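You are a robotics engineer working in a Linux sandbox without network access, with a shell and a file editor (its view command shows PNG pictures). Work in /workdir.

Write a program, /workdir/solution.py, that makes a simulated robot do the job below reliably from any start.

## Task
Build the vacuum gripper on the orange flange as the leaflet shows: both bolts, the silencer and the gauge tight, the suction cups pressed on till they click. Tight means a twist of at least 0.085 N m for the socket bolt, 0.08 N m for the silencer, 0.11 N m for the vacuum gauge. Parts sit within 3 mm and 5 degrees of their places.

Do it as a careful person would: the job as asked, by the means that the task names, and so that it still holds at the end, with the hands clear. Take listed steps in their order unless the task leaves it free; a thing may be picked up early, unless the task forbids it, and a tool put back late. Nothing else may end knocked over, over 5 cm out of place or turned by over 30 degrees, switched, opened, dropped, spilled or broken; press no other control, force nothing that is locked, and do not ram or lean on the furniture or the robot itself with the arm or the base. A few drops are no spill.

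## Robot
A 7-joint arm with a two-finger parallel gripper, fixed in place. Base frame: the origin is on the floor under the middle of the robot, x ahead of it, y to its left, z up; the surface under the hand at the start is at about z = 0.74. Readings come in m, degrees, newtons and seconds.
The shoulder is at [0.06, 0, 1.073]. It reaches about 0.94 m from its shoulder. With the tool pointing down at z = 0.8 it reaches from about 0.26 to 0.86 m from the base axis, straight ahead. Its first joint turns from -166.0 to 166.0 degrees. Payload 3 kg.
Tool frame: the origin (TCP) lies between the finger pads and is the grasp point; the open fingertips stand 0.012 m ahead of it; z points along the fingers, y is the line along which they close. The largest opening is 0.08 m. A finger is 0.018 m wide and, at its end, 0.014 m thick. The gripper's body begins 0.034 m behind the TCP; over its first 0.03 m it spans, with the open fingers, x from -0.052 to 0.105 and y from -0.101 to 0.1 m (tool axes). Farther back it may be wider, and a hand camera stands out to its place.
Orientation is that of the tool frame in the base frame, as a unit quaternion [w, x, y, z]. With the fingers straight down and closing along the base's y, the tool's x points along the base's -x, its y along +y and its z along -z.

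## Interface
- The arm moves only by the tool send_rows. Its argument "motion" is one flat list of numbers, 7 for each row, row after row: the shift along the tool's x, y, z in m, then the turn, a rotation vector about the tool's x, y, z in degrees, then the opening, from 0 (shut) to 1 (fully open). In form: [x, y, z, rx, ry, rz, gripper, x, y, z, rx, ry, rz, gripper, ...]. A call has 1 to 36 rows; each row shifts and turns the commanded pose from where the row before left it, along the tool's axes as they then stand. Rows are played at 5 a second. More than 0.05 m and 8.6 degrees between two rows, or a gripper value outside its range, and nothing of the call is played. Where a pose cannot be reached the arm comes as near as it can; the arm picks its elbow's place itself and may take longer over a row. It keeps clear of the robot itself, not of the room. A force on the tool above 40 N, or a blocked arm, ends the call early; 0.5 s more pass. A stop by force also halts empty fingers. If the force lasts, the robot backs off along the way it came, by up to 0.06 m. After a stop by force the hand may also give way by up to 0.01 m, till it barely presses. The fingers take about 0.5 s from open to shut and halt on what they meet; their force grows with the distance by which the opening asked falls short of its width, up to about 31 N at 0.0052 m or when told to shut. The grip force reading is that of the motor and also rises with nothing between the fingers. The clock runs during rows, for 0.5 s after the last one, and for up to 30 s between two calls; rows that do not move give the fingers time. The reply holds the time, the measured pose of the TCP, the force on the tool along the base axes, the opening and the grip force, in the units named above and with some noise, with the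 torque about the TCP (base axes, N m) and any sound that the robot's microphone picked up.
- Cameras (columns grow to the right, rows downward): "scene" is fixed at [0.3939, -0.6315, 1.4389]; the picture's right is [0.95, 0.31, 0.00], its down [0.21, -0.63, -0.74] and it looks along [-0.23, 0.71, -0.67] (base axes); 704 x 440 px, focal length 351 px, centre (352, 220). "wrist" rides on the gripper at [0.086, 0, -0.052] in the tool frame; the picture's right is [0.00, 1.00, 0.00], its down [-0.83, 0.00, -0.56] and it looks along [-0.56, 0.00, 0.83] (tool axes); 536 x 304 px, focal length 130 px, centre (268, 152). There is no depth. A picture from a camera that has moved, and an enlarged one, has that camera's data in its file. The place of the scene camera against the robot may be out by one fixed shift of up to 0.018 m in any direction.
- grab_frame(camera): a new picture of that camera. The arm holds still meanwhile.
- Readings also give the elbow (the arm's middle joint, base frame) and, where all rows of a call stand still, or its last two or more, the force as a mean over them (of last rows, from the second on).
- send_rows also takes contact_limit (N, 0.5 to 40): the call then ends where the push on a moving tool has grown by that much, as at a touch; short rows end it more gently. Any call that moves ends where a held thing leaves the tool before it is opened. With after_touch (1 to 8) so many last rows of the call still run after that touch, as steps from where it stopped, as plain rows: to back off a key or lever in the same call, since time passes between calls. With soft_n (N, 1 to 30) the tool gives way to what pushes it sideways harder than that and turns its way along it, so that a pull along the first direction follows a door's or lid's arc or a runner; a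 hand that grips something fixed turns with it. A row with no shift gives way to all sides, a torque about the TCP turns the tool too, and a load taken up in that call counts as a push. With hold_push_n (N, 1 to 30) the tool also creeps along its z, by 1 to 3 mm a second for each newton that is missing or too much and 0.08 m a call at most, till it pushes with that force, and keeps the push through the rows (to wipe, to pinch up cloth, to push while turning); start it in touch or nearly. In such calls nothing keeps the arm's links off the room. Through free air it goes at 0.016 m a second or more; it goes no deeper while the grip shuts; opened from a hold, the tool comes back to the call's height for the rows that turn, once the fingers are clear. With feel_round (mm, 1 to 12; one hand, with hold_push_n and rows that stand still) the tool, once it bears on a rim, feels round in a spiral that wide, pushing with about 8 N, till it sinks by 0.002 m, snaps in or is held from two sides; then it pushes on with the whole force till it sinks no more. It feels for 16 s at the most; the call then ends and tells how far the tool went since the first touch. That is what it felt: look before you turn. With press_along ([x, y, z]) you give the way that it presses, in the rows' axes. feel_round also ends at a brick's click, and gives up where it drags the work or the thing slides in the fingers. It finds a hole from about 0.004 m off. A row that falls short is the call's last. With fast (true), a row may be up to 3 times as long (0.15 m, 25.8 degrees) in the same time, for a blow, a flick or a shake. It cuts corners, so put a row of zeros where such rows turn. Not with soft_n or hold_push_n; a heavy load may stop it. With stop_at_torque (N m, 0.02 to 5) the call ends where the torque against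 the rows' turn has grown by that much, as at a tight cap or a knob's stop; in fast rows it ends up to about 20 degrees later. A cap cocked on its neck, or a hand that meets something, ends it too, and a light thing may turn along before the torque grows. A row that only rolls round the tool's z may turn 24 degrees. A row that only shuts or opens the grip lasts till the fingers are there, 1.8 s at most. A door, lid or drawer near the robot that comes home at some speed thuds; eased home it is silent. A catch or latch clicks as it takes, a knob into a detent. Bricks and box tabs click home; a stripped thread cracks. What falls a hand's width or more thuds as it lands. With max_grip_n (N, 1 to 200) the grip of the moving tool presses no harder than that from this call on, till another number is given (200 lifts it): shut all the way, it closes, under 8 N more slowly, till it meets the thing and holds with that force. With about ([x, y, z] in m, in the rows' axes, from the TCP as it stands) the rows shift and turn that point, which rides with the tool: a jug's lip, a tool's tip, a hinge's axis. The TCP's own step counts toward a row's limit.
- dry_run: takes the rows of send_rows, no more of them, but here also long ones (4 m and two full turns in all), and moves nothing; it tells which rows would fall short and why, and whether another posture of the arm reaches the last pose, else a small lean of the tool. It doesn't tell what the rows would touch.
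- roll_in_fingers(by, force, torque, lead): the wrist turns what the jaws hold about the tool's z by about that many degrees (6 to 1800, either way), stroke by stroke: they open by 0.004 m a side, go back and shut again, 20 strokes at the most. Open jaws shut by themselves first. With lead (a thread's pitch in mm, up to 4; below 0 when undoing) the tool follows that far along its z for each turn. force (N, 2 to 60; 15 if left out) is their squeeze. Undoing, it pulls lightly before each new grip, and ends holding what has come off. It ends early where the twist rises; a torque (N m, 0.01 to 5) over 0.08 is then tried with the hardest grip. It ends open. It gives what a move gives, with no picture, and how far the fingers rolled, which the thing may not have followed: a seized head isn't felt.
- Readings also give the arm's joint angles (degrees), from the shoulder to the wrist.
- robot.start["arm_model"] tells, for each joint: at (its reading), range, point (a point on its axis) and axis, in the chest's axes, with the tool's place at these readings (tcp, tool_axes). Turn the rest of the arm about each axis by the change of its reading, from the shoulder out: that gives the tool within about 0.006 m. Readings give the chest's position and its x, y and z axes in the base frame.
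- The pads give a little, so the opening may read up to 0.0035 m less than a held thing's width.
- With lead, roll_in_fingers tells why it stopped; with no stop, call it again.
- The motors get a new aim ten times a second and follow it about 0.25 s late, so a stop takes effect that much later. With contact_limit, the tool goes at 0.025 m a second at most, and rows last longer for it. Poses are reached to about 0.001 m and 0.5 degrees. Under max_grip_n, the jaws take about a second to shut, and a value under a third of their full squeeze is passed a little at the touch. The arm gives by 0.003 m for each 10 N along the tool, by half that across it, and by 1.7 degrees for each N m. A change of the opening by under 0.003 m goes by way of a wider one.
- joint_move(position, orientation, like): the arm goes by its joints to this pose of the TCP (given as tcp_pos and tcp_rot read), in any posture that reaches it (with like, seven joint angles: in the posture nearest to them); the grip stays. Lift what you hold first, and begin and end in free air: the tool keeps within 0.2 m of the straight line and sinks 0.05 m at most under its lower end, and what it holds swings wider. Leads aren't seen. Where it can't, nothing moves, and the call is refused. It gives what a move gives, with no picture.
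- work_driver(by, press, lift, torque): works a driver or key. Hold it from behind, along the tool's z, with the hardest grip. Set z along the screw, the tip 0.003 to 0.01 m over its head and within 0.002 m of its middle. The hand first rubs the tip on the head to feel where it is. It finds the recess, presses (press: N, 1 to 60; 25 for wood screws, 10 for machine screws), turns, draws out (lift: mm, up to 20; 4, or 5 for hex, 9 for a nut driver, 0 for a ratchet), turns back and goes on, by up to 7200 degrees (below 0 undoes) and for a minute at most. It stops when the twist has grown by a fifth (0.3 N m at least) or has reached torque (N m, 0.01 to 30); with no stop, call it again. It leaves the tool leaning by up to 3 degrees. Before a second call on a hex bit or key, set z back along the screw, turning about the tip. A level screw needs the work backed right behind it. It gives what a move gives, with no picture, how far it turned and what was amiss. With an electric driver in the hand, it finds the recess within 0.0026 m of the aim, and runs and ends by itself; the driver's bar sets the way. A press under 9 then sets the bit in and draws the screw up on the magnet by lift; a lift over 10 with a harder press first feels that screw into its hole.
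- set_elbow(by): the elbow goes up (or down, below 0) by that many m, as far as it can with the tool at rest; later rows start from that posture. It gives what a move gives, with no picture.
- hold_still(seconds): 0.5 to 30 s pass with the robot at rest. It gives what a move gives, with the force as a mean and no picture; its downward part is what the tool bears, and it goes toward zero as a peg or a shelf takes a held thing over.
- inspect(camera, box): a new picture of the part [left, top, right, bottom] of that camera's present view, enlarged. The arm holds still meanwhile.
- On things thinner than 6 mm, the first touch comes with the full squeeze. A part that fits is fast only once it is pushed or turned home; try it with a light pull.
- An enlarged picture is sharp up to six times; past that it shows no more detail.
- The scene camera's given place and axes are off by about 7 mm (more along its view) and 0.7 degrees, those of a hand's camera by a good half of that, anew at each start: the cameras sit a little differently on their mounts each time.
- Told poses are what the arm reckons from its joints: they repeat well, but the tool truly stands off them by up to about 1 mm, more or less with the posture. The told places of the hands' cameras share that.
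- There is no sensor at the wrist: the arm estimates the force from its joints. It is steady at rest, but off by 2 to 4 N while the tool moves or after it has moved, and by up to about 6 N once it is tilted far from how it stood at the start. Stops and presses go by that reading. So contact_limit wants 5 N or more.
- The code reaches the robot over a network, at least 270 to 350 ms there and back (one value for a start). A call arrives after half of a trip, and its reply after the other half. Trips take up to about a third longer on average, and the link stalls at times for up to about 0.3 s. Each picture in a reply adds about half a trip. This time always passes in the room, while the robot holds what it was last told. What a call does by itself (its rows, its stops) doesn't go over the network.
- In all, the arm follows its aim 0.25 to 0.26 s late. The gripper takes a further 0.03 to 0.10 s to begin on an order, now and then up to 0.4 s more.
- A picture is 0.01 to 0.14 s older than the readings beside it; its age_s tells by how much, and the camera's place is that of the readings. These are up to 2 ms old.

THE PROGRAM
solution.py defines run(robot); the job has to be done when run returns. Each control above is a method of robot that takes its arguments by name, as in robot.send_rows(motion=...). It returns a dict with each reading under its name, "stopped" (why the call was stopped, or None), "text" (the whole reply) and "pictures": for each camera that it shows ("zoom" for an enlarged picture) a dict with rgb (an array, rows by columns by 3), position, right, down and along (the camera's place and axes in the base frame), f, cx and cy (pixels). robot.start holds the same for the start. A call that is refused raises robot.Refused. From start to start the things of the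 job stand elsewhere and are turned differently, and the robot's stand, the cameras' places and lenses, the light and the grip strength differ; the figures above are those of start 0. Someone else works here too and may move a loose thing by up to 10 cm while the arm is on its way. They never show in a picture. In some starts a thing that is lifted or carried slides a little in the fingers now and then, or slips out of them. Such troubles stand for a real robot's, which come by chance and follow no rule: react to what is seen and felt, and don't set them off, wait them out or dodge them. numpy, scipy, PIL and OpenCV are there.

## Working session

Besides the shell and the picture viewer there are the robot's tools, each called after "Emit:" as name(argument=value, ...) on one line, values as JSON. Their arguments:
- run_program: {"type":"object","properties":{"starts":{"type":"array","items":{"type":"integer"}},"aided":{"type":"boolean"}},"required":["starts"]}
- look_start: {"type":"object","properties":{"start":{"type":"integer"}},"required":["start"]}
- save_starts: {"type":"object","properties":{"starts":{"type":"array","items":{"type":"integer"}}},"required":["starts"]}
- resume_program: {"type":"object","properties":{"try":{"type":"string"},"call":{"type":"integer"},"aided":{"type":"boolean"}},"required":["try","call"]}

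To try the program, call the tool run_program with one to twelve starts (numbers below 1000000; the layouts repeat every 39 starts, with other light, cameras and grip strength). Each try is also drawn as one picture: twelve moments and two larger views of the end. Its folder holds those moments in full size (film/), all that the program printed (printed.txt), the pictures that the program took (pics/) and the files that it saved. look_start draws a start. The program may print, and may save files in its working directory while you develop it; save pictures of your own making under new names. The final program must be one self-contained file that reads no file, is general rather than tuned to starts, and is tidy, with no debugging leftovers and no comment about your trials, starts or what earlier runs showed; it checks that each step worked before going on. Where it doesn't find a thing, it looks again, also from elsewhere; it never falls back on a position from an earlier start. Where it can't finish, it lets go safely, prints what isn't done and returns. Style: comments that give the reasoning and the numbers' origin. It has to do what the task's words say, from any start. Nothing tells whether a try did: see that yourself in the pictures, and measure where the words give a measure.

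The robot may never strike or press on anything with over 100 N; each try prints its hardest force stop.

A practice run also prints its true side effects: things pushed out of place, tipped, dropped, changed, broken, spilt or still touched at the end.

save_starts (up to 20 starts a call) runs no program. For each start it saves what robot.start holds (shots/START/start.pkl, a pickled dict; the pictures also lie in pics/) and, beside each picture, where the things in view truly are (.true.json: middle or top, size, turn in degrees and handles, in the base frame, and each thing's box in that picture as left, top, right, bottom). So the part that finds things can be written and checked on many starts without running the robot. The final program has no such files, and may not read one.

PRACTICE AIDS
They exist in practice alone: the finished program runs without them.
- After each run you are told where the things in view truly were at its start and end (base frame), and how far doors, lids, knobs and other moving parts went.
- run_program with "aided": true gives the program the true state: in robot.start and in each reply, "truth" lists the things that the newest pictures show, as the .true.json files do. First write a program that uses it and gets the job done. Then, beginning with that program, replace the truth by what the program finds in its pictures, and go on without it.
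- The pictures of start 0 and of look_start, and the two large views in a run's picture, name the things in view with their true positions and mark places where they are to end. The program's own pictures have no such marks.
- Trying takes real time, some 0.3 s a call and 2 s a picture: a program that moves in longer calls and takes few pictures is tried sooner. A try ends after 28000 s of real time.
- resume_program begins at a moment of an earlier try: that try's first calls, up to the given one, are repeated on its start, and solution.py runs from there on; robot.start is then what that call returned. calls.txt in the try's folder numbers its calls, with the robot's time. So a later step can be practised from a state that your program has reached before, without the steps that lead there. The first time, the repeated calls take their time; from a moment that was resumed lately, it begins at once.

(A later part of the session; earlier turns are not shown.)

```bash
cd /workdir && ls src dev && wc -l src/*.py && cat build.sh dev/x1.py dev/dbg.py dev/res.py
```

```text
dev:
C6.pkl
P6.pkl
base.py
blob.py
dbg.py
e1.py
e2.py
e3.py
e4.py
e5.py
find0.py
fitdev.py
g1.py
g2.py
g3.py
g4.py
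g5.py
g6.py
mont.py
off.py
r1.py
r2.py
res.py
surv.py
t1.py
t2.py
x1.py

src:
10_geometry.py
20_arm.py
30_camera.py
40_shapes.py
50_fit.py
60_find.py
70_cell.py
80_hand.py
90_job.py
   97 src/10_geometry.py
  154 src/20_arm.py
   70 src/30_camera.py
  165 src/40_shapes.py
  167 src/50_fit.py
  253 src/60_find.py
  134 src/70_cell.py
  276 src/80_hand.py
  254 src/90_job.py
 1570 total
#!/bin/bash
cd /workdir; cat src/*.py "$@" > solution.py; python3 -m py_compile solution.py
import inspect as _inspect, os as _os
np.set_printoptions(suppress=True,precision=2,linewidth=200)
N=[0]; QUIET=[False]; _LOG=open('log.txt','w',buffering=1)
def log(*a): print(*a,file=_LOG)
_fit0=Fit.__init__
def _fit(self,shape,*a,**k):
    _fit0(self,shape,*a,**k)
    fr=_inspect.currentframe().f_back
    names=[]
    while fr and len(names)<3: names.append(fr.f_code.co_name); fr=fr.f_back
    if any(n in('settle','calibrate','find_flange') for n in names): return
    tag=[n for n in names if not n.startswith('<')][0]
    nm=[k for k,v in globals().items() if v is shape]
    N[0]+=1; overlay(self,f'o{N[0]:03d}_{tag}'); log(f' o{N[0]}',tag,*nm[:1],f'{self.support:.2f}',self.change.round(2))
Fit.__init__=_fit
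CALLS=[0]
def txt(r):
    L=[l for l in r['text'].split('\n') if not l.startswith(('joint angles','elbow','chest','t:','tcp_rot','truth','joints allow','stopped in row'))]
    log('    ','; '.join(L)[:600])
_call0=Arm.call
def _call(self,name,**k):
    r=_call0(self,name,**k)
    extra={a:b for a,b in k.items() if a!='motion'}
    keys=set(r)-{'t','tcp_pos','tcp_rot','wrist_force','moment','width','grasp_force','joint angles','elbow','chest position','chest axes','stopped','text','pictures','mean force','truth',"joints allow a turn about the tool's z of"}; keys={k for k in keys if not k.startswith('stopped in')}
    if name not in('send_rows','hold_still') or (extra and 'max_grip_n' not in extra and 'seconds' not in extra) or r['stopped'] or keys:
        log(f"  t={r['t']}",name,extra,'STOP:'+r['stopped'][:60] if r['stopped'] else ''); txt(r)
    return r
Arm.call=_call
_h0=Arm.home_in
def _h(self,goal,point=(0,0,0),within=.35):
    t=self.reply['t']; _h0(self,goal,point,within); log('  home_in',(place(self.pose,point)-place(goal,point)).round(2),'bias',self.bias.round(2),f"{self.reply['t']-t:.1f}s")
Arm.home_in=_h
def snap(c,t,spread=(.5,.5,3,1,1,0)):
    v=c.look_at(t.body)
    f=Fit(t.kind.shape,t.pose,[v],spread,c.near(t,t.middle)); return f
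def shot(c,name,*bodies):
    _Image.fromarray(c.look_at(*bodies).rgb).save(name+'.jpg')
import pickle, time as _time
from PIL import Image as _Image
DBG=[]
def dump(name,obj): pickle.dump(obj,open(name+'.pkl','wb'))
def overlay(fit,name=None):
    ims=[]
    for o in fit.outlines:
        im=cv2.resize(o.view.rgb,None,fx=2,fy=2,interpolation=cv2.INTER_CUBIC)
        for a,g in zip(o.drawn(fit.pose)[0],o.borne_out(fit.pose)):
            cv2.circle(im,(int(round((a[0]*2+.5)*16)),int(round((a[1]*2+.5)*16))),16,(255,255,0) if g else (255,0,255),-1,cv2.LINE_AA,4)
        ims.append(im)
    if name: _Image.fromarray(np.hstack(ims)).save(name+'.jpg',quality=88)
    return ims
def restore(robot,blob):
    import base64
    S=pickle.loads(base64.b64decode(blob))
    r=robot.hold_still(seconds=.5)
    robot.start={**r,**S['model']}
    c=Handler(robot); c.camera.correction=S['corr']; c.cloth=S['cloth']; c.arm.aim=S['aim']; c.arm.opening=S.get('opening',c.arm.width)
    K={k.name:k for k in globals().values() if isinstance(k,Kind)}
    for n,p,m in S['things']:
        t=Thing(K[n],p); t.mounted=m; c.things.append(t)
    c.flange=c.things[0]
    np.set_printoptions(suppress=True,precision=2)
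    return c
def store(c,name='state'):
    st=c.arm.robot.start
    dump(name,dict(corr=c.camera.correction,things=[(t.kind.name,t.pose,t.mounted) for t in c.things],cloth=c.cloth,model={k:st[k] for k in ('arm_model','chest position')},aim=c.arm.aim,opening=c.arm.opening))
def tr(c,name):
    r=c.arm.robot.grab_frame(camera='wrist'); T=r.get('truth') or []
    T=T['things'] if isinstance(T,dict) else T
    return [(t['centre'],t['yaw'],t['tilt'],{k:v for k,v in t.items() if k not in('name','centre','size','yaw','tilt','foot_top_z','box')}) for t in T if t['name']==name]
```

```bash
cd /workdir && cat src/10_geometry.py src/20_arm.py src/30_camera.py
```

```text
"""Build the vacuum gripper on the orange flange, in the order of the leaflet.

Lengths are in mm and angles in degrees; only the calls to the robot use metres.
A pose is a 4 x 4 matrix. A part's own frame has its origin in the middle of its
underside, with z up as it stands in the finished gripper.
"""
import itertools

import cv2
import numpy as np
from scipy import ndimage
from scipy.spatial import cKDTree
from scipy.spatial.transform import Rotation

BENCH = 740.0  # height of the bench, from the robot's description
UP = np.array([0.0, 0.0, 1.0])


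class Trouble(Exception):
    """A step did not work; the text says what was seen or felt."""


# ---------------------------------------------------------------- poses

def shift(x=0.0, y=0.0, z=0.0):
    pose = np.eye(4)
    pose[:3, 3] = x, y, z
    return pose


def turn(x=0.0, y=0.0, z=0.0):
    """The pose of a rotation vector."""
    pose = np.eye(4)
    pose[:3, :3] = cv2.Rodrigues(np.radians([x, y, z]))[0]
    return pose


def nudge(six):
    """The pose of a shift (three numbers) and a rotation vector (three more)."""
    return shift(*six[:3]) @ turn(*six[3:])


def invert(pose):
    back = np.eye(4)
    back[:3, :3] = pose[:3, :3].T
    back[:3, 3] = -pose[:3, 3] @ pose[:3, :3]
    return back


def place(pose, points):
    return np.asarray(points, float) @ pose[:3, :3].T + pose[:3, 3]


def rotation_of(pose):
    return Rotation.from_matrix(pose[:3, :3]).as_rotvec(degrees=True)


def gap(a, b):
    """Distance and angle between two poses."""
    step = invert(a) @ b
    return np.linalg.norm(step[:3, 3]), np.linalg.norm(rotation_of(step))


def azimuth(vector):
    return np.degrees(np.arctan2(vector[1], vector[0]))


def wrap(angle, low=-180.0):
    return (angle - low) % 360.0 + low


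def tilt_of(pose):
    return np.degrees(np.arccos(np.clip(pose[2, 2], -1, 1)))


def hand_pose(at, yaw, lean=0.0):
    """Fingers down at `at`, the camera side facing `yaw` and raised by `lean`."""
    return shift(*at) @ turn(z=yaw) @ turn(x=180) @ turn(y=lean)


def yaw_of(tool):
    """Where the camera side faces; read off the closing line, which stays level."""
    return azimuth(tool[:3, 1]) + 90.0


def raised(pose, by):
    return shift(z=by) @ pose


def grid(*axes):
    return np.stack(np.meshgrid(*axes, indexing="ij"), -1)


def span(low, high, step):
    return np.linspace(low, high, max(2, int(np.ceil(abs(high - low) / step)) + 1))


# ---------------------------------------------------------------- the arm

class Arm:
    """Moves in base coordinates, on top of the robot's relative rows."""

    # The wrist turns from -209 to 119 degrees; paths cut the circle in the gap between.
    WRIST_CUT = -225.0

    def __init__(self, robot):
        self.robot = robot
        start = robot.start
        model = start["arm_model"]
        chest = 1000 * np.array(start["chest position"])
        self.rest = np.array(model["at"])
        self.limits = np.array(model["range"])
        self.axes = np.array(model["axis"])
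        self.pivots = 1000 * np.array(model["point"]) + chest
        self.rest_tool = shift(*(1000 * np.array(model["tcp"]) + chest))
        self.rest_tool[:3, :3] = np.array(model["tool_axes"]).T
        self.shoulder = self.pivots[0]
        self.note(start)
        self.aim = self.pose.copy()
        self.opening = 80.0

    def note(self, reply):
        self.reply = reply
        w, x, y, z = reply["tcp_rot"]
        self.pose = shift(*(1000 * np.array(reply["tcp_pos"])))
        self.pose[:3, :3] = Rotation.from_quat([x, y, z, w]).as_matrix()
        self.width = 1000 * reply["width"]
        self.force = np.array(reply.get("mean force", reply["wrist_force"]))
        return reply

    def call(self, name, **given):
        return self.note(getattr(self.robot, name)(**given))

    # -- kinematics, for planning only

    def forward(self, angles):
        chain, pivots, axes = np.eye(4), [], []
        for axis, pivot, by in zip(self.axes, self.pivots, angles - self.rest):
            pivots.append(place(chain, pivot))
            axes.append(chain[:3, :3] @ axis)
            joint = turn(*(axis * by))
            joint[:3, 3] = pivot - joint[:3, :3] @ pivot
            chain = chain @ joint
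        return chain @ self.rest_tool, np.array(pivots), np.array(axes)

    def wrist_turn(self, tool):
        """About what the last joint reads at this pose."""
        return wrap(azimuth(tool[:3, 3] - self.shoulder) + 180 - yaw_of(tool), self.WRIST_CUT)

    def posture(self, tool):
        """Joint angles and pivots for a pose with the elbow up, or None if it is out of easy reach."""
        angles = np.array([azimuth(tool[:3, 3] - self.shoulder), 25, 0, 100, 0, 60, self.wrist_turn(tool)])
        # The third joint swings the elbow aside, which it does only as far as it must.
        damping = np.diag([25.0, 25, 4000, 25, 200, 25, 25])
        for _ in range(30):
            now, pivots, axes = self.forward(angles)
            miss = np.r_[tool[:3, 3] - now[:3, 3], 300 * np.radians(rotation_of(tool @ invert(now)))]
            if np.linalg.norm(miss) < 0.5:
                break
            effect = np.c_[np.cross(axes, now[:3, 3] - pivots), 300 * axes]
            step = np.linalg.solve(effect @ effect.T + damping, effect @ miss)
            angles += np.degrees(step) * min(1.0, 0.5 / np.abs(step).max())
        else:
            return None
        inside = (angles > self.limits[:, 0] + 5).all() and (angles < self.limits[:, 1] - 5).all()
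        # The arm is straight when its elbow reads 27 degrees; a forearm rolled far may flip the wrist.
        return (angles, pivots) if inside and angles[3] > 38 and abs(angles[4]) < 55 else None

    # -- moving

    def between(self, start, goal, steps):
        """Poses along a straight line; the hand turns the way round that its wrist allows."""
        yaws = yaw_of(start), yaw_of(goal)
        swing = wrap(azimuth(goal[:3, 3] - self.shoulder) - azimuth(start[:3, 3] - self.shoulder))
        spin = swing - self.wrist_turn(goal) + self.wrist_turn(start)
        first, last = (turn(z=-yaw) @ shift(*-pose[:3, 3]) @ pose for yaw, pose in zip(yaws, (start, goal)))
        tip = rotation_of(invert(first) @ last)
        count = steps(np.linalg.norm(goal[:3, 3] - start[:3, 3]), abs(spin) + np.linalg.norm(tip))
        return [shift(*(start[:3, 3] + part * (goal[:3, 3] - start[:3, 3]))) @ turn(z=yaws[0] + part * spin)
                @ first @ turn(*(part * tip)) for part in np.arange(1, count + 1) / count]

    def play(self, poses, **options):
        """Send poses as rows. Returns why the robot stopped, or None."""
        for begin in range(0, len(poses), 36):
            motion = []
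            for pose in poses[begin:begin + 36]:
                step = invert(self.aim) @ pose
                motion += [*(step[:3, 3] / 1000), *rotation_of(step), self.opening / 80]
                self.aim = pose
            reply = self.call("send_rows", motion=[float(value) for value in motion], **options)
            if reply["stopped"]:
                self.aim = self.pose.copy()
                return reply["stopped"]
        return None

    def leave_to(self, name, **given):
        """Call a control that moves the hand by itself, and take over where it ends."""
        reply = self.call(name, **given)
        self.aim = self.pose.copy()
        return reply

    def line(self, goal, speed, start=None):
        """Rows to the goal at `speed` mm a second; the robot plays five a second, of 8.6 degrees at most."""
        return self.between(self.aim if start is None else start, goal,
                            lambda far, angle: max(1, int(np.ceil(max(5 * far / speed, angle / 8.0)))))

    def go(self, *goals, speed=150.0):
        """Move through free air."""
        poses = []
        for goal in goals:
            poses += self.line(goal, speed, poses[-1] if poses else None)
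        stopped = self.play(poses)
        if not stopped and not self.arrived():
            self.call("hold_still", seconds=0.5)
        if stopped or not self.arrived(5.0):
            self.aim = self.pose.copy()
            raise Trouble(f"the arm did not get where it was sent ({stopped or 'it fell short'})")

    def lag(self):
        """How far the hand stands sideways from its aim."""
        return (self.aim - self.pose)[:3, 3] * [1, 1, 0]

    def home_in(self, goal, back, point=(0, 0, 0), within=0.35):
        """Come in, against the direction `back`, so that `point` of the tool really stands where the goal has it.

        Friction leaves the joints up to 2 mm off their aim, and tiny moves stick. The miss stays
        the same during a descent, so it is read off and the descent is repeated with it allowed for.
        """
        bias = self.lag()
        for attempt in range(5):
            self.go(shift(*bias) @ goal, speed=20)
            miss = place(self.pose, point) - place(goal, point)
            if (np.hypot(*miss[:2]) < within + 0.08 * attempt and abs(miss[2]) < 1.0) or attempt == 4:
                return
            bias -= miss
            self.go(shift(*(bias + 7 * back)) @ goal, speed=35)

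    def lower(self, goal, force, speed=12.0):
        """Go straight down to the goal's height, or until something pushes back with `force`."""
        self.play(self.line(raised(self.aim, goal[2, 3] - self.aim[2, 3]), speed), contact_limit=force)

    def arrived(self, within=2.5):
        far, angle = gap(self.pose, self.aim)
        return far < within and angle < within / 2

    def jaws(self, opening, force=None):
        """Set the fingers; an opening of 0 grips with `force` newtons."""
        self.opening = float(np.clip(opening, 0, 80))
        self.play([self.aim] * 2, **({"max_grip_n": force} if force else {}))


# ---------------------------------------------------------------- pictures

class View:
    """One picture with its camera. The camera's axes are right, down and along."""

    def __init__(self, picture, correction=np.eye(4)):
        self.rgb = picture["rgb"]
        self.focal = picture["f"]
        self.centre = np.array([picture["cx"], picture["cy"]]) - 0.5  # pixel 0 spans 0 to 1
        self.told = shift(*(1000 * picture["position"]))
        axes = np.stack([picture["right"], picture["down"], picture["along"]], 1)
        self.told[:3, :3] = Rotation.from_matrix(axes).as_matrix()
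        self.pose = self.told @ correction
        self.smooth = cv2.GaussianBlur(self.rgb.astype(np.float32), (0, 0), 0.7)

    def project(self, points, camera=None):
        camera = self.pose if camera is None else camera
        local = (points - camera[:3, 3]) @ camera[:3, :3]
        return self.centre + self.focal * local[..., :2] / np.maximum(local[..., 2:], 1e-3)

    def shows(self, pixels, border=2):
        height, width = self.rgb.shape[:2]
        return ((pixels >= border) & (pixels <= [width - 1 - border, height - 1 - border])).all(-1)

    def sample(self, image, pixels):
        """Values of an image of this view's size at a two-dimensional array of pixels."""
        return cv2.remap(image, pixels.astype(np.float32), None, cv2.INTER_LINEAR, borderMode=cv2.BORDER_REPLICATE)


class HandCamera:
    """The wrist camera. `correction` takes its told place to the true one."""

    FOCAL, CENTRE, SIZE = 130.1, np.array([268.0, 152.0]), np.array([536.0, 304.0])
    # Its told place on the hand: 86 mm out, 52 mm back, looking inward by 34.2 degrees.
    MOUNT = shift(86.4, 0, -52) @ turn(y=-34.17) @ turn(z=90)

    def __init__(self, arm):
        self.arm = arm
        self.correction = np.eye(4)

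    def pixels(self, points, tool):
        local = place(invert(tool @ self.MOUNT @ self.correction), points)
        return self.CENTRE + self.FOCAL * local[..., :2] / np.maximum(local[..., 2:], 1e-3)

    def whole(self):
        return View(self.arm.robot.grab_frame(camera="wrist")["pictures"]["wrist"], self.correction)

    def part(self, low, high):
        """An enlarged part of the picture; past six times there is no more detail."""
        size = self.SIZE * np.clip(((high - low) / self.SIZE).max(), 1 / 6, 1)
        low = np.clip((low + high - size) / 2, 0, self.SIZE - size)
        box = [int(round(value)) for value in (*low, *(low + size))]
        return View(self.arm.robot.inspect(camera="wrist", box=box)["pictures"]["zoom"], self.correction)

    def mosaic(self):
        """The picture down to the fingers, put together from four parts enlarged 8/3 times."""
        tiles = [[self.arm.robot.inspect(camera="wrist", box=[left, top, left + 201, top + 114])["pictures"]["zoom"]
                  for left in (67, 268)] for top in (0, 114)]
        rgb = np.vstack([np.hstack([tile["rgb"] for tile in row]) for row in tiles])
        return View({**tiles[0][0], "rgb": rgb}, self.correction)

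    def close_up(self, points):
        pixels = np.clip(self.pixels(points, self.arm.pose), 0, self.SIZE)
        return self.part(pixels.min(0), pixels.max(0))

    def tool_at(self, view):
        """Where the hand stood for a picture."""
        return view.told @ invert(self.MOUNT)
```

```bash
cd /workdir && cat src/40_shapes.py src/50_fit.py
```

```text
# ---------------------------------------------------------------- shapes of the things

class Shape:
    """A thing as turned bodies and slabs, with the edges that show in pictures.

    turned: (x, y, [(radius, z), ...]) with z rising; their outlines are edges too.
    slabs:  (low corner, high corner); with a `rounding`, their outlines are edges too.
    rings:  (x, y, z, radius) circles, and lines: (from, to), that show as edges.
    """

    def __init__(self, turned=(), slabs=(), rings=(), lines=(), outlined=True, rounding=0.0):
        self.cones = [(x, y, *a, *b) for x, y, profile in turned for a, b in zip(profile, profile[1:]) if b[1] > a[1]]
        self.slabs = [np.array(slab, float) for slab in slabs]
        self.rings, self.lines, self.outlined, self.rounding = list(rings), list(lines), outlined, rounding
        self.length = max([cone[5] for cone in self.cones] + [high[2] for _, high in self.slabs])

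    def edges(self, eye):
        """Points on the edges, and the edges' directions there, as seen from `eye`."""
        points, along = [], []
        for x, y, z, radius in self.rings:
            angle = np.linspace(0, 2 * np.pi, int(np.clip(5 * radius, 20, 72)), endpoint=False)
            cos, sin = np.cos(angle), np.sin(angle)
            points.append(np.c_[x + radius * cos, y + radius * sin, z + 0 * cos])
            along.append(np.c_[-sin, cos, 0 * cos])
        lines = list(self.lines)
        for x, y, r0, z0, r1, z1 in self.cones if self.outlined else ():
            # A line of sight grazes a cone where the cone's radius at eye level is its tangent's foot.
            grazing = (r0 + (r1 - r0) * (eye[2] - z0) / (z1 - z0)) / max(np.hypot(eye[0] - x, eye[1] - y), 1e-6)
            if z1 - z0 > 2.5 and abs(grazing) < 1:
                for angle in np.arctan2(eye[1] - y, eye[0] - x) + np.arccos(grazing) * np.array([1, -1]):
                    cos, sin = np.cos(angle), np.sin(angle)
                    lines.append(((x + r0 * cos, y + r0 * sin, z0), (x + r1 * cos, y + r1 * sin, z1)))
        for slab in self.slabs if self.rounding else ():
            # Each rounded edge is a rod along an edge of the slab's core.
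            corners = dots(*(slab + [[self.rounding], [-self.rounding]]).T)
            for start, end in itertools.combinations(corners, 2):
                if (start != end).sum() == 1:
                    out = np.cross(end - start, eye - start)
                    out *= self.rounding / np.linalg.norm(out)
                    lines += [(start + out, end + out), (start - out, end - out)]
        for start, end in np.array(lines, float):
            length = np.linalg.norm(end - start)
            count = int(np.clip(length / 1.5, 2, 30))
            points.append(start + np.outer((np.arange(count) + 0.5) / count, end - start))
            along.append(np.tile((end - start) / length, (count, 1)))
        return np.concatenate(points), np.concatenate(along)

    def contains(self, points, grown=-0.15):
        inside = np.zeros(points.shape[:-1], bool)
        height = points[..., 2]
        for x, y, r0, z0, r1, z1 in self.cones:
            level = (height > z0 - grown) & (height < z1 + grown)
            near = points[level]
            radius = np.interp(near[:, 2], (z0, z1), (r0, r1)) + grown
            inside[level] |= (near[:, 0] - x) ** 2 + (near[:, 1] - y) ** 2 < radius ** 2
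        for low, high in self.slabs:
            beyond = np.maximum(low - points, points - high) + self.rounding
            if self.rounding:
                inside |= np.linalg.norm(np.maximum(beyond, 0), axis=-1) < self.rounding + grown
            else:
                inside |= (beyond < grown).all(-1)
        return inside

    def pieces(self, step):
        """For each of its convex pieces, points all over the surface."""
        for x, y, r0, z0, r1, z1 in self.cones:
            levels = [(np.interp(z, (z0, z1), (r0, r1)), z) for z in span(z0, z1, step)]
            levels += [(r, z) for edge, z in ((r0, z0), (r1, z1)) for r in span(0, edge, step)[:-1]]
            yield np.concatenate([hoop(radius, z, x, y, step) for radius, z in levels])
        for low, high in self.slabs:
            block = grid(*(span(a, b, step) for a, b in zip(low, high))).reshape(-1, 3)
            yield block[((block == low) | (block == high)).any(1)]

    def skin(self, step=4.0):
        return np.concatenate(list(self.pieces(step)))


def hoop(radius, z, x=0.0, y=0.0, step=6.0):
    angle = np.linspace(0, 2 * np.pi, max(int(2 * np.pi * radius / step), 6 if radius else 1), endpoint=False)
    return np.c_[x + radius * np.cos(angle), y + radius * np.sin(angle), z + 0 * angle]


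def dots(xs, ys, zs):
    return grid(xs, ys, zs).reshape(-1, 3).astype(float)


def rod(radius, low, high, x=0.0, y=0.0):
    return x, y, [(radius, low), (radius, high)]


def border(half_x, half_y, z, corner):
    """The four straight edges of a rectangle with rounded corners."""
    return [edge for side in (1, -1) for edge in (
        ((corner - half_x, side * half_y, z), (half_x - corner, side * half_y, z)),
        ((side * half_x, corner - half_y, z), (side * half_x, half_y - corner, z)))]


# All sizes were measured in close-up pictures. Bolts and dowels lie on a circle of 19 mm;
# the thick dowel is on the +y side, and so disc and plate go on in one way only.
BOLT_PLACES = ((19.0, 0.0), (-19.0, 0.0))
STEM_PLACES = tuple(itertools.product((70.0, -70.0), (28.0, -28.0)))
PORT_PLACE = (45.0, 0.0)
FLANGE_TOP = BENCH + 50.0

# The flange's frame lies in its top face.
FLANGE = Shape(
    turned=[rod(32, -42, -19), rod(29, -19, 0), rod(8, 0, 4), rod(4, 0, 24, y=19), rod(2.5, 0, 24, y=-19)],
    slabs=[((-55, -45, -50), (55, 45, -42))],
    rings=[(0, 0, 0, 28.9)] + [(x, y, 0, 3.1) for x, y in BOLT_PLACES]
    + [(x, y, -40.7, 4.9) for x in (45, -45) for y in (35, -35)],
    outlined=False)
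FLANGE_FACE = Shape(turned=[rod(32, -42, -19), rod(29, -19, 0)], rings=[(0, 0, 0, 29), (0, 0, -19, 32), (0, 0, -42, 32)])
DOWELS = Shape(turned=[rod(4, 0, 23, y=19), rod(2.5, 0, 23, y=-19)], rings=[(0, 19, 23, 4), (0, -19, 23, 2.5)])

DISC = Shape(
    turned=[rod(28.4, 0, 14)],
    rings=[(0, 0, 14, 28.4), (0, 0, 0, 28.4), (0, 0, 14, 8.5), (0, 19, 14, 4.4), (0, -19, 14, 2.9)]
    + [(x, y, 14, 3.45) for x, y in BOLT_PLACES])
PLATE = Shape(
    turned=[rod(10, 7, 26.5), rod(7.45, 7, 37.6, *PORT_PLACE), rod(6, 7, 22, x=-45)]
    + [(x, y, [(5, 7), (5, 39.6), (3.3, 39.6), (3.3, 46.5)]) for x, y in STEM_PLACES],
    slabs=[((-84, -41, 0), (84, 41, 7))],
    rings=[(0, 19, 7, 4.3), (0, -19, 7, 2.75), (0, 0, 26.1, 6.2), (*PORT_PLACE, 37.1, 4.6), (*PORT_PLACE, 37.6, 7.45)]
    + [(x, y, 7, 3.35) for x, y in BOLT_PLACES] + [(x, y, 46.2, 3.3) for x, y in STEM_PLACES],
    lines=border(84, 41, 7, 12))
BOLT = Shape(turned=[(0, 0, [(2.95, 0.5), (2.95, 26), (4.9, 26), (4.9, 31.7)])],
             rings=[(0, 0, 31.7, 4.9), (0, 0, 26, 4.9), (0, 0, 0.5, 2.9)])
CARTRIDGE = Shape(turned=[(0, 0, [(5.85, 1), (5.95, 34.5), (4.5, 36)])],
                  rings=[(0, 0, 36, 2.2), (0, 0, 34.5, 5.95), (0, 0, 1, 5.85)])
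SILENCER = Shape(turned=[(0, 0, [(13, 0), (13, 25.7), (11.8, 27)])], rings=[(0, 0, 25.7, 13), (0, 0, 0, 13)])
GAUGE = Shape(turned=[(0, 0, [(4.1, 0), (4.1, 15), (14.6, 15), (14.6, 25.5), (13.5, 27)])],
              rings=[(0, 0, 27, 12.5), (0, 0, 25.5, 14.6), (0, 0, 15.2, 14.6), (0, 0, 0, 4.1)])
CUP = Shape(turned=[(0, 0, [(6.7, 0), (6.7, 11), (13.1, 15.6), (8.5, 19.5), (15, 25.8)])],
            rings=[(0, 0, 25.8, 15), (0, 0, 15.6, 13.1), (0, 0, 0, 6.7)])

KEY = Shape(turned=[rod(2.8, 0, 78)], slabs=[((-9, -28, 78), (9, 28, 96))], rings=[(0, 0, 0.3, 2.7)], rounding=4.5)
KEY_SEAT = shift(50, 0, 5)  # where the key's tip stands in the drilled block
BLOCK = Shape(slabs=[((-68, -24, 0), (68, 24, 22))], lines=border(68, 24, 22, 3),
              rings=[(x, 0, 22, radius) for x, radius in ((50, 3.3), (12, 6.3), (-20, 3.2), (-50, 3.2))])
BOARD = Shape(turned=[rod(3, 6, 15, x) for x in (-69, -23, 23, 69)], slabs=[((-95, -22, 0), (95, 22, 6))],
              lines=border(95, 22, 6, 3), outlined=False)
STAND = Shape(turned=[rod(19, 0, 10)], rings=[(0, 0, 10, 19), (0, 0, 10, 4.4)])
LEAFLET = Shape(slabs=[((-215, 0, 0), (215, 3, 318))])  # its frame leans back with it


def finger_slabs(opening):
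    """The fingers in the tool's frame: a 14 mm tip, and a shank that bends outward by 12 mm."""
    slabs = []
    for side in (1, -1):
        for half_x, inner, outer, z0, z1 in ((9, 0, 14, -7, 12), (10, 3, 20, -15, -7), (10.5, 8, 26, -34, -15)):
            y0, y1 = sorted((side * (opening / 2 + inner), side * (opening / 2 + outer)))
            slabs.append(((-half_x, y0, z0), (half_x, y1, z1)))
    return slabs


# The rest of the hand, from side views: body, the box on its back, camera, the camera's stalk, wrist.
HAND_SLABS = [((-21, -101, -60), (21, 101, -34)), ((-28, -103, -135), (28, 103, -60)),
              ((-54, -19, -85), (-28, 19, -47)), ((74, -19, -88), (111, 19, -51)),
              ((28, -8, -104), (74, 8, -68)), ((-45, -45, -200), (45, 45, -112))]


def hand_shape(opening):
    return Shape(slabs=finger_slabs(opening) + HAND_SLABS[:1])


# ---------------------------------------------------------------- fitting shapes to pictures

RAY_STEPS = np.r_[np.arange(1, 10, 1.0), np.arange(10, 110, 2.0)]
HAND_STEPS = np.arange(60, 125, 4.0)  # the hand stands this far from its camera


def in_sight(points, eye, bodies):
    """Which points none of the (shape, pose) bodies hides from `eye`."""
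    rays = eye - points
    lengths = np.linalg.norm(rays, axis=1, keepdims=True)
    steps = np.c_[np.minimum(RAY_STEPS, lengths), np.maximum(lengths - HAND_STEPS, 1)]
    path = points[:, None] + (rays / lengths)[:, None] * steps[..., None]
    hidden = np.zeros(len(points), bool)
    for shape, pose in bodies:
        hidden |= shape.contains(place(invert(pose), path)).any(1)
    return ~hidden


class Outline:
    """The edges of a shape that one picture should show, and where it does show them."""

    def __init__(self, shape, pose, view, others=()):
        self.view = view
        eye = view.pose[:3, 3]
        points, along = shape.edges(place(invert(pose), eye))
        world = place(pose, points)
        keep = in_sight(world, eye, [(shape, pose), *others, *getattr(view, "screens", ())])
        keep &= view.shows(view.project(world))
        self.points, self.along = points[keep], along[keep]
        self.scale = view.focal / np.linalg.norm(pose[:3, 3] - eye)  # pixels per mm

    def drawn(self, pose):
        """Pixels of the edge points and the edges' normals there."""
        pixels = self.view.project(place(pose, self.points))
        tangent = self.view.project(place(pose, self.points + 0.1 * self.along)) - pixels
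        tangent /= np.linalg.norm(tangent, axis=1, keepdims=True) + 1e-9
        return pixels, tangent[:, ::-1] * [-1, 1]

    def scores(self, poses, blur):
        """For each pose, how well edges of the right direction lie under the outline (0 to 1)."""
        if not len(self.points):
            return np.zeros(len(poses))
        image = cv2.GaussianBlur(self.view.smooth, (0, 0), max(0.3, blur * self.scale))
        dx, dy = (cv2.Sobel(image, cv2.CV_32F, *order) * (1 + blur * self.scale) / 8 for order in ((1, 0), (0, 1)))
        field = np.dstack([(dx * dx - dy * dy).sum(2), 2 * (dx * dy).sum(2)])  # the gradient, its angle doubled
        poses = np.array(poses)
        world = self.points @ poses[:, :3, :3].transpose(0, 2, 1) + poses[:, None, :3, 3]
        pixels = self.view.project(world)
        tx, ty = np.moveaxis(self.view.project(world + 0.1 * self.along @ poses[:, :3, :3].transpose(0, 2, 1)) - pixels, -1, 0)
        seen = self.view.sample(field, pixels)
        across = (seen[..., 0] * (ty * ty - tx * tx) - seen[..., 1] * 2 * tx * ty) / (tx * tx + ty * ty + 1e-12)
        strength = np.sqrt(np.maximum(across, 0)) * self.view.shows(pixels)
        return (strength / (strength + 8)).mean(1)

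    def match(self, pose, reach):
        """Look across each edge, up to `reach` mm, for the strongest step in colour."""
        pixels, self.normals = self.drawn(pose)
        if not len(pixels):
            self.found, self.weights = pixels, np.zeros(0)
            return
        reach = max(2.0, reach * self.scale)
        offsets = np.arange(-reach - 1, reach + 1.01, 0.5)
        across = pixels[:, None] + self.normals[:, None] * offsets[:, None]
        sideways = self.normals[:, None, ::-1] * [1, -1]
        profile = sum(self.view.sample(self.view.smooth, across + side * sideways) for side in (-1, 0, 1)) / 3
        slope = np.linalg.norm(profile[:, 2:] - profile[:, :-2], axis=2)
        before, middle, after, offsets = slope[:, :-2], slope[:, 1:-1], slope[:, 2:], offsets[2:-2]
        merit = middle * (middle >= before) * (middle > after) * np.exp(-(offsets / reach) ** 2)
        best = np.arange(len(pixels)), merit.argmax(1)
        bend = np.minimum(before[best] - 2 * middle[best] + after[best], -1e-6)
        offset = offsets[best[1]] + 0.25 * (before[best] - after[best]) / bend
        self.found = pixels + self.normals * offset[:, None]
        # Steps under 4 grey levels a pixel are grain; from 25 on they count in full.
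        self.weights = np.minimum(1, middle[best] / 25) * (middle[best] > 4) * (merit[best] > 0)

    def misses(self, pose, camera=None):
        return ((self.view.project(place(pose, self.points), camera) - self.found) * self.normals).sum(1)

    def borne_out(self, pose):
        """Which edge points have a picture edge within 0.3 mm (or a pixel)."""
        return (self.weights > 0) & (np.abs(self.misses(pose)) < max(1.0, 0.3 * self.scale))


def solve_robustly(misses, weights, spread, start, slack):
    """Gauss-Newton with Cauchy weights; `spread` is how far each value is expected from zero."""
    values, free = start.copy(), np.flatnonzero(spread)
    for _ in range(4):
        now = misses(values)
        effect = np.stack([(misses(values + 0.01 * np.eye(len(values))[i]) - now) / 0.01 for i in free], 1)
        # Neighbouring edge points err alike, so each counts as if it were 2 pixels uncertain.
        weight = weights / (1 + (now / slack) ** 2) / 2.0 ** 2
        prior = np.diag(1 / spread[free] ** 2)
        values[free] -= np.linalg.solve(effect.T * weight @ effect + prior,
                                        effect.T * weight @ now + prior @ values[free])
    return values


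class Fit:
    """A shape's pose fitted to pictures. `support` is the share of its edges that they bear out."""

    def __init__(self, shape, pose, views, spread, others=(), reaches=(1.5, 0.8, 0.5, 0.4), about=np.eye(4)):
        spread, values = np.array(spread, float), np.zeros(6)
        pivot, back = pose @ about, invert(about)
        for round_, reach in enumerate(reaches):
            if round_ in (0, 2):
                self.outlines = [Outline(shape, pose, view, others) for view in views]
            for outline in self.outlines:
                outline.match(pose, reach)
            values = solve_robustly(
                lambda six: np.concatenate([outline.misses(pivot @ nudge(six) @ back) for outline in self.outlines]),
                np.concatenate([outline.weights for outline in self.outlines]), spread, values, max(0.6, 1.5 * reach))
            pose = pivot @ nudge(values) @ back
        good = np.concatenate([outline.borne_out(pose) for outline in self.outlines])
        self.pose, self.change = pose, values
        self.support = good.sum() / max(len(good), 20)


def best_of(shape, poses, views, others=(), blur=0.4):
    """The pose, of many that are alike, under which the pictures show the most of a shape."""
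    middle = poses[len(poses) // 2]
    scores = sum(Outline(shape, middle, view, others).scores(poses, blur) for view in views)
    return poses[int(np.argmax(scores))]


def shifted(pose, reach, step):
    """A pose moved about on the bench."""
    return [shift(x, y) @ pose for x in span(-reach, reach, step) for y in span(-reach, reach, step)]


def spun(pose, reach, step):
    return [pose @ turn(z=angle) for angle in span(-reach, reach, step)]


def search(shape, pose, views, reach, others=()):
    """Slide a shape over the bench, coarsely and then finely, to where it shows best."""
    step = max(0.7, reach / 20)
    pose = best_of(shape, shifted(pose, reach, step), views, others, blur=step / 2)
    return best_of(shape, shifted(pose, 1.5 * step, step / 2), views, others, blur=step / 4)


def calibrate(views, flange):
    """The hand camera's correction and the flange's pose, from pictures of the flange all round.

    Turning the wrist over a fixed thing shows where the camera sits against the hand's axis.
    Its height cannot be told from the flange's, so the flange is held at its known height.
    """
    outlines = []
    for view in views:
        guesses = [search(FLANGE, raised(flange, by), [view], 24) for by in (-7, 0, 7)]
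        fit = max((Fit(FLANGE, guess, [view], (5, 5, 5, 1, 1, 3), reaches=(2.5, 1.5, 0.8, 0.5)) for guess in guesses),
                  key=lambda fit: fit.support)
        if fit.support > 0.6:
            outlines += fit.outlines
    if len(outlines) < len(views) - 1:
        raise Trouble("the flange does not show well enough to calibrate the hand camera")

    def misses(values):
        return np.concatenate([outline.misses(flange @ nudge(values[6:]), outline.view.told @ nudge(values[:6]))
                               for outline in outlines])

    values = np.zeros(12)
    weights = np.concatenate([outline.weights for outline in outlines])
    for slack in (30, 3, 0.8):
        values = solve_robustly(misses, weights, np.array([5, 5, 5, 1, 1, 1, 20, 20, 0, 0, 0, 5.0]), values, slack)
    return nudge(values[:6]), flange @ nudge(values[6:]), np.median(np.abs(misses(values)))
```

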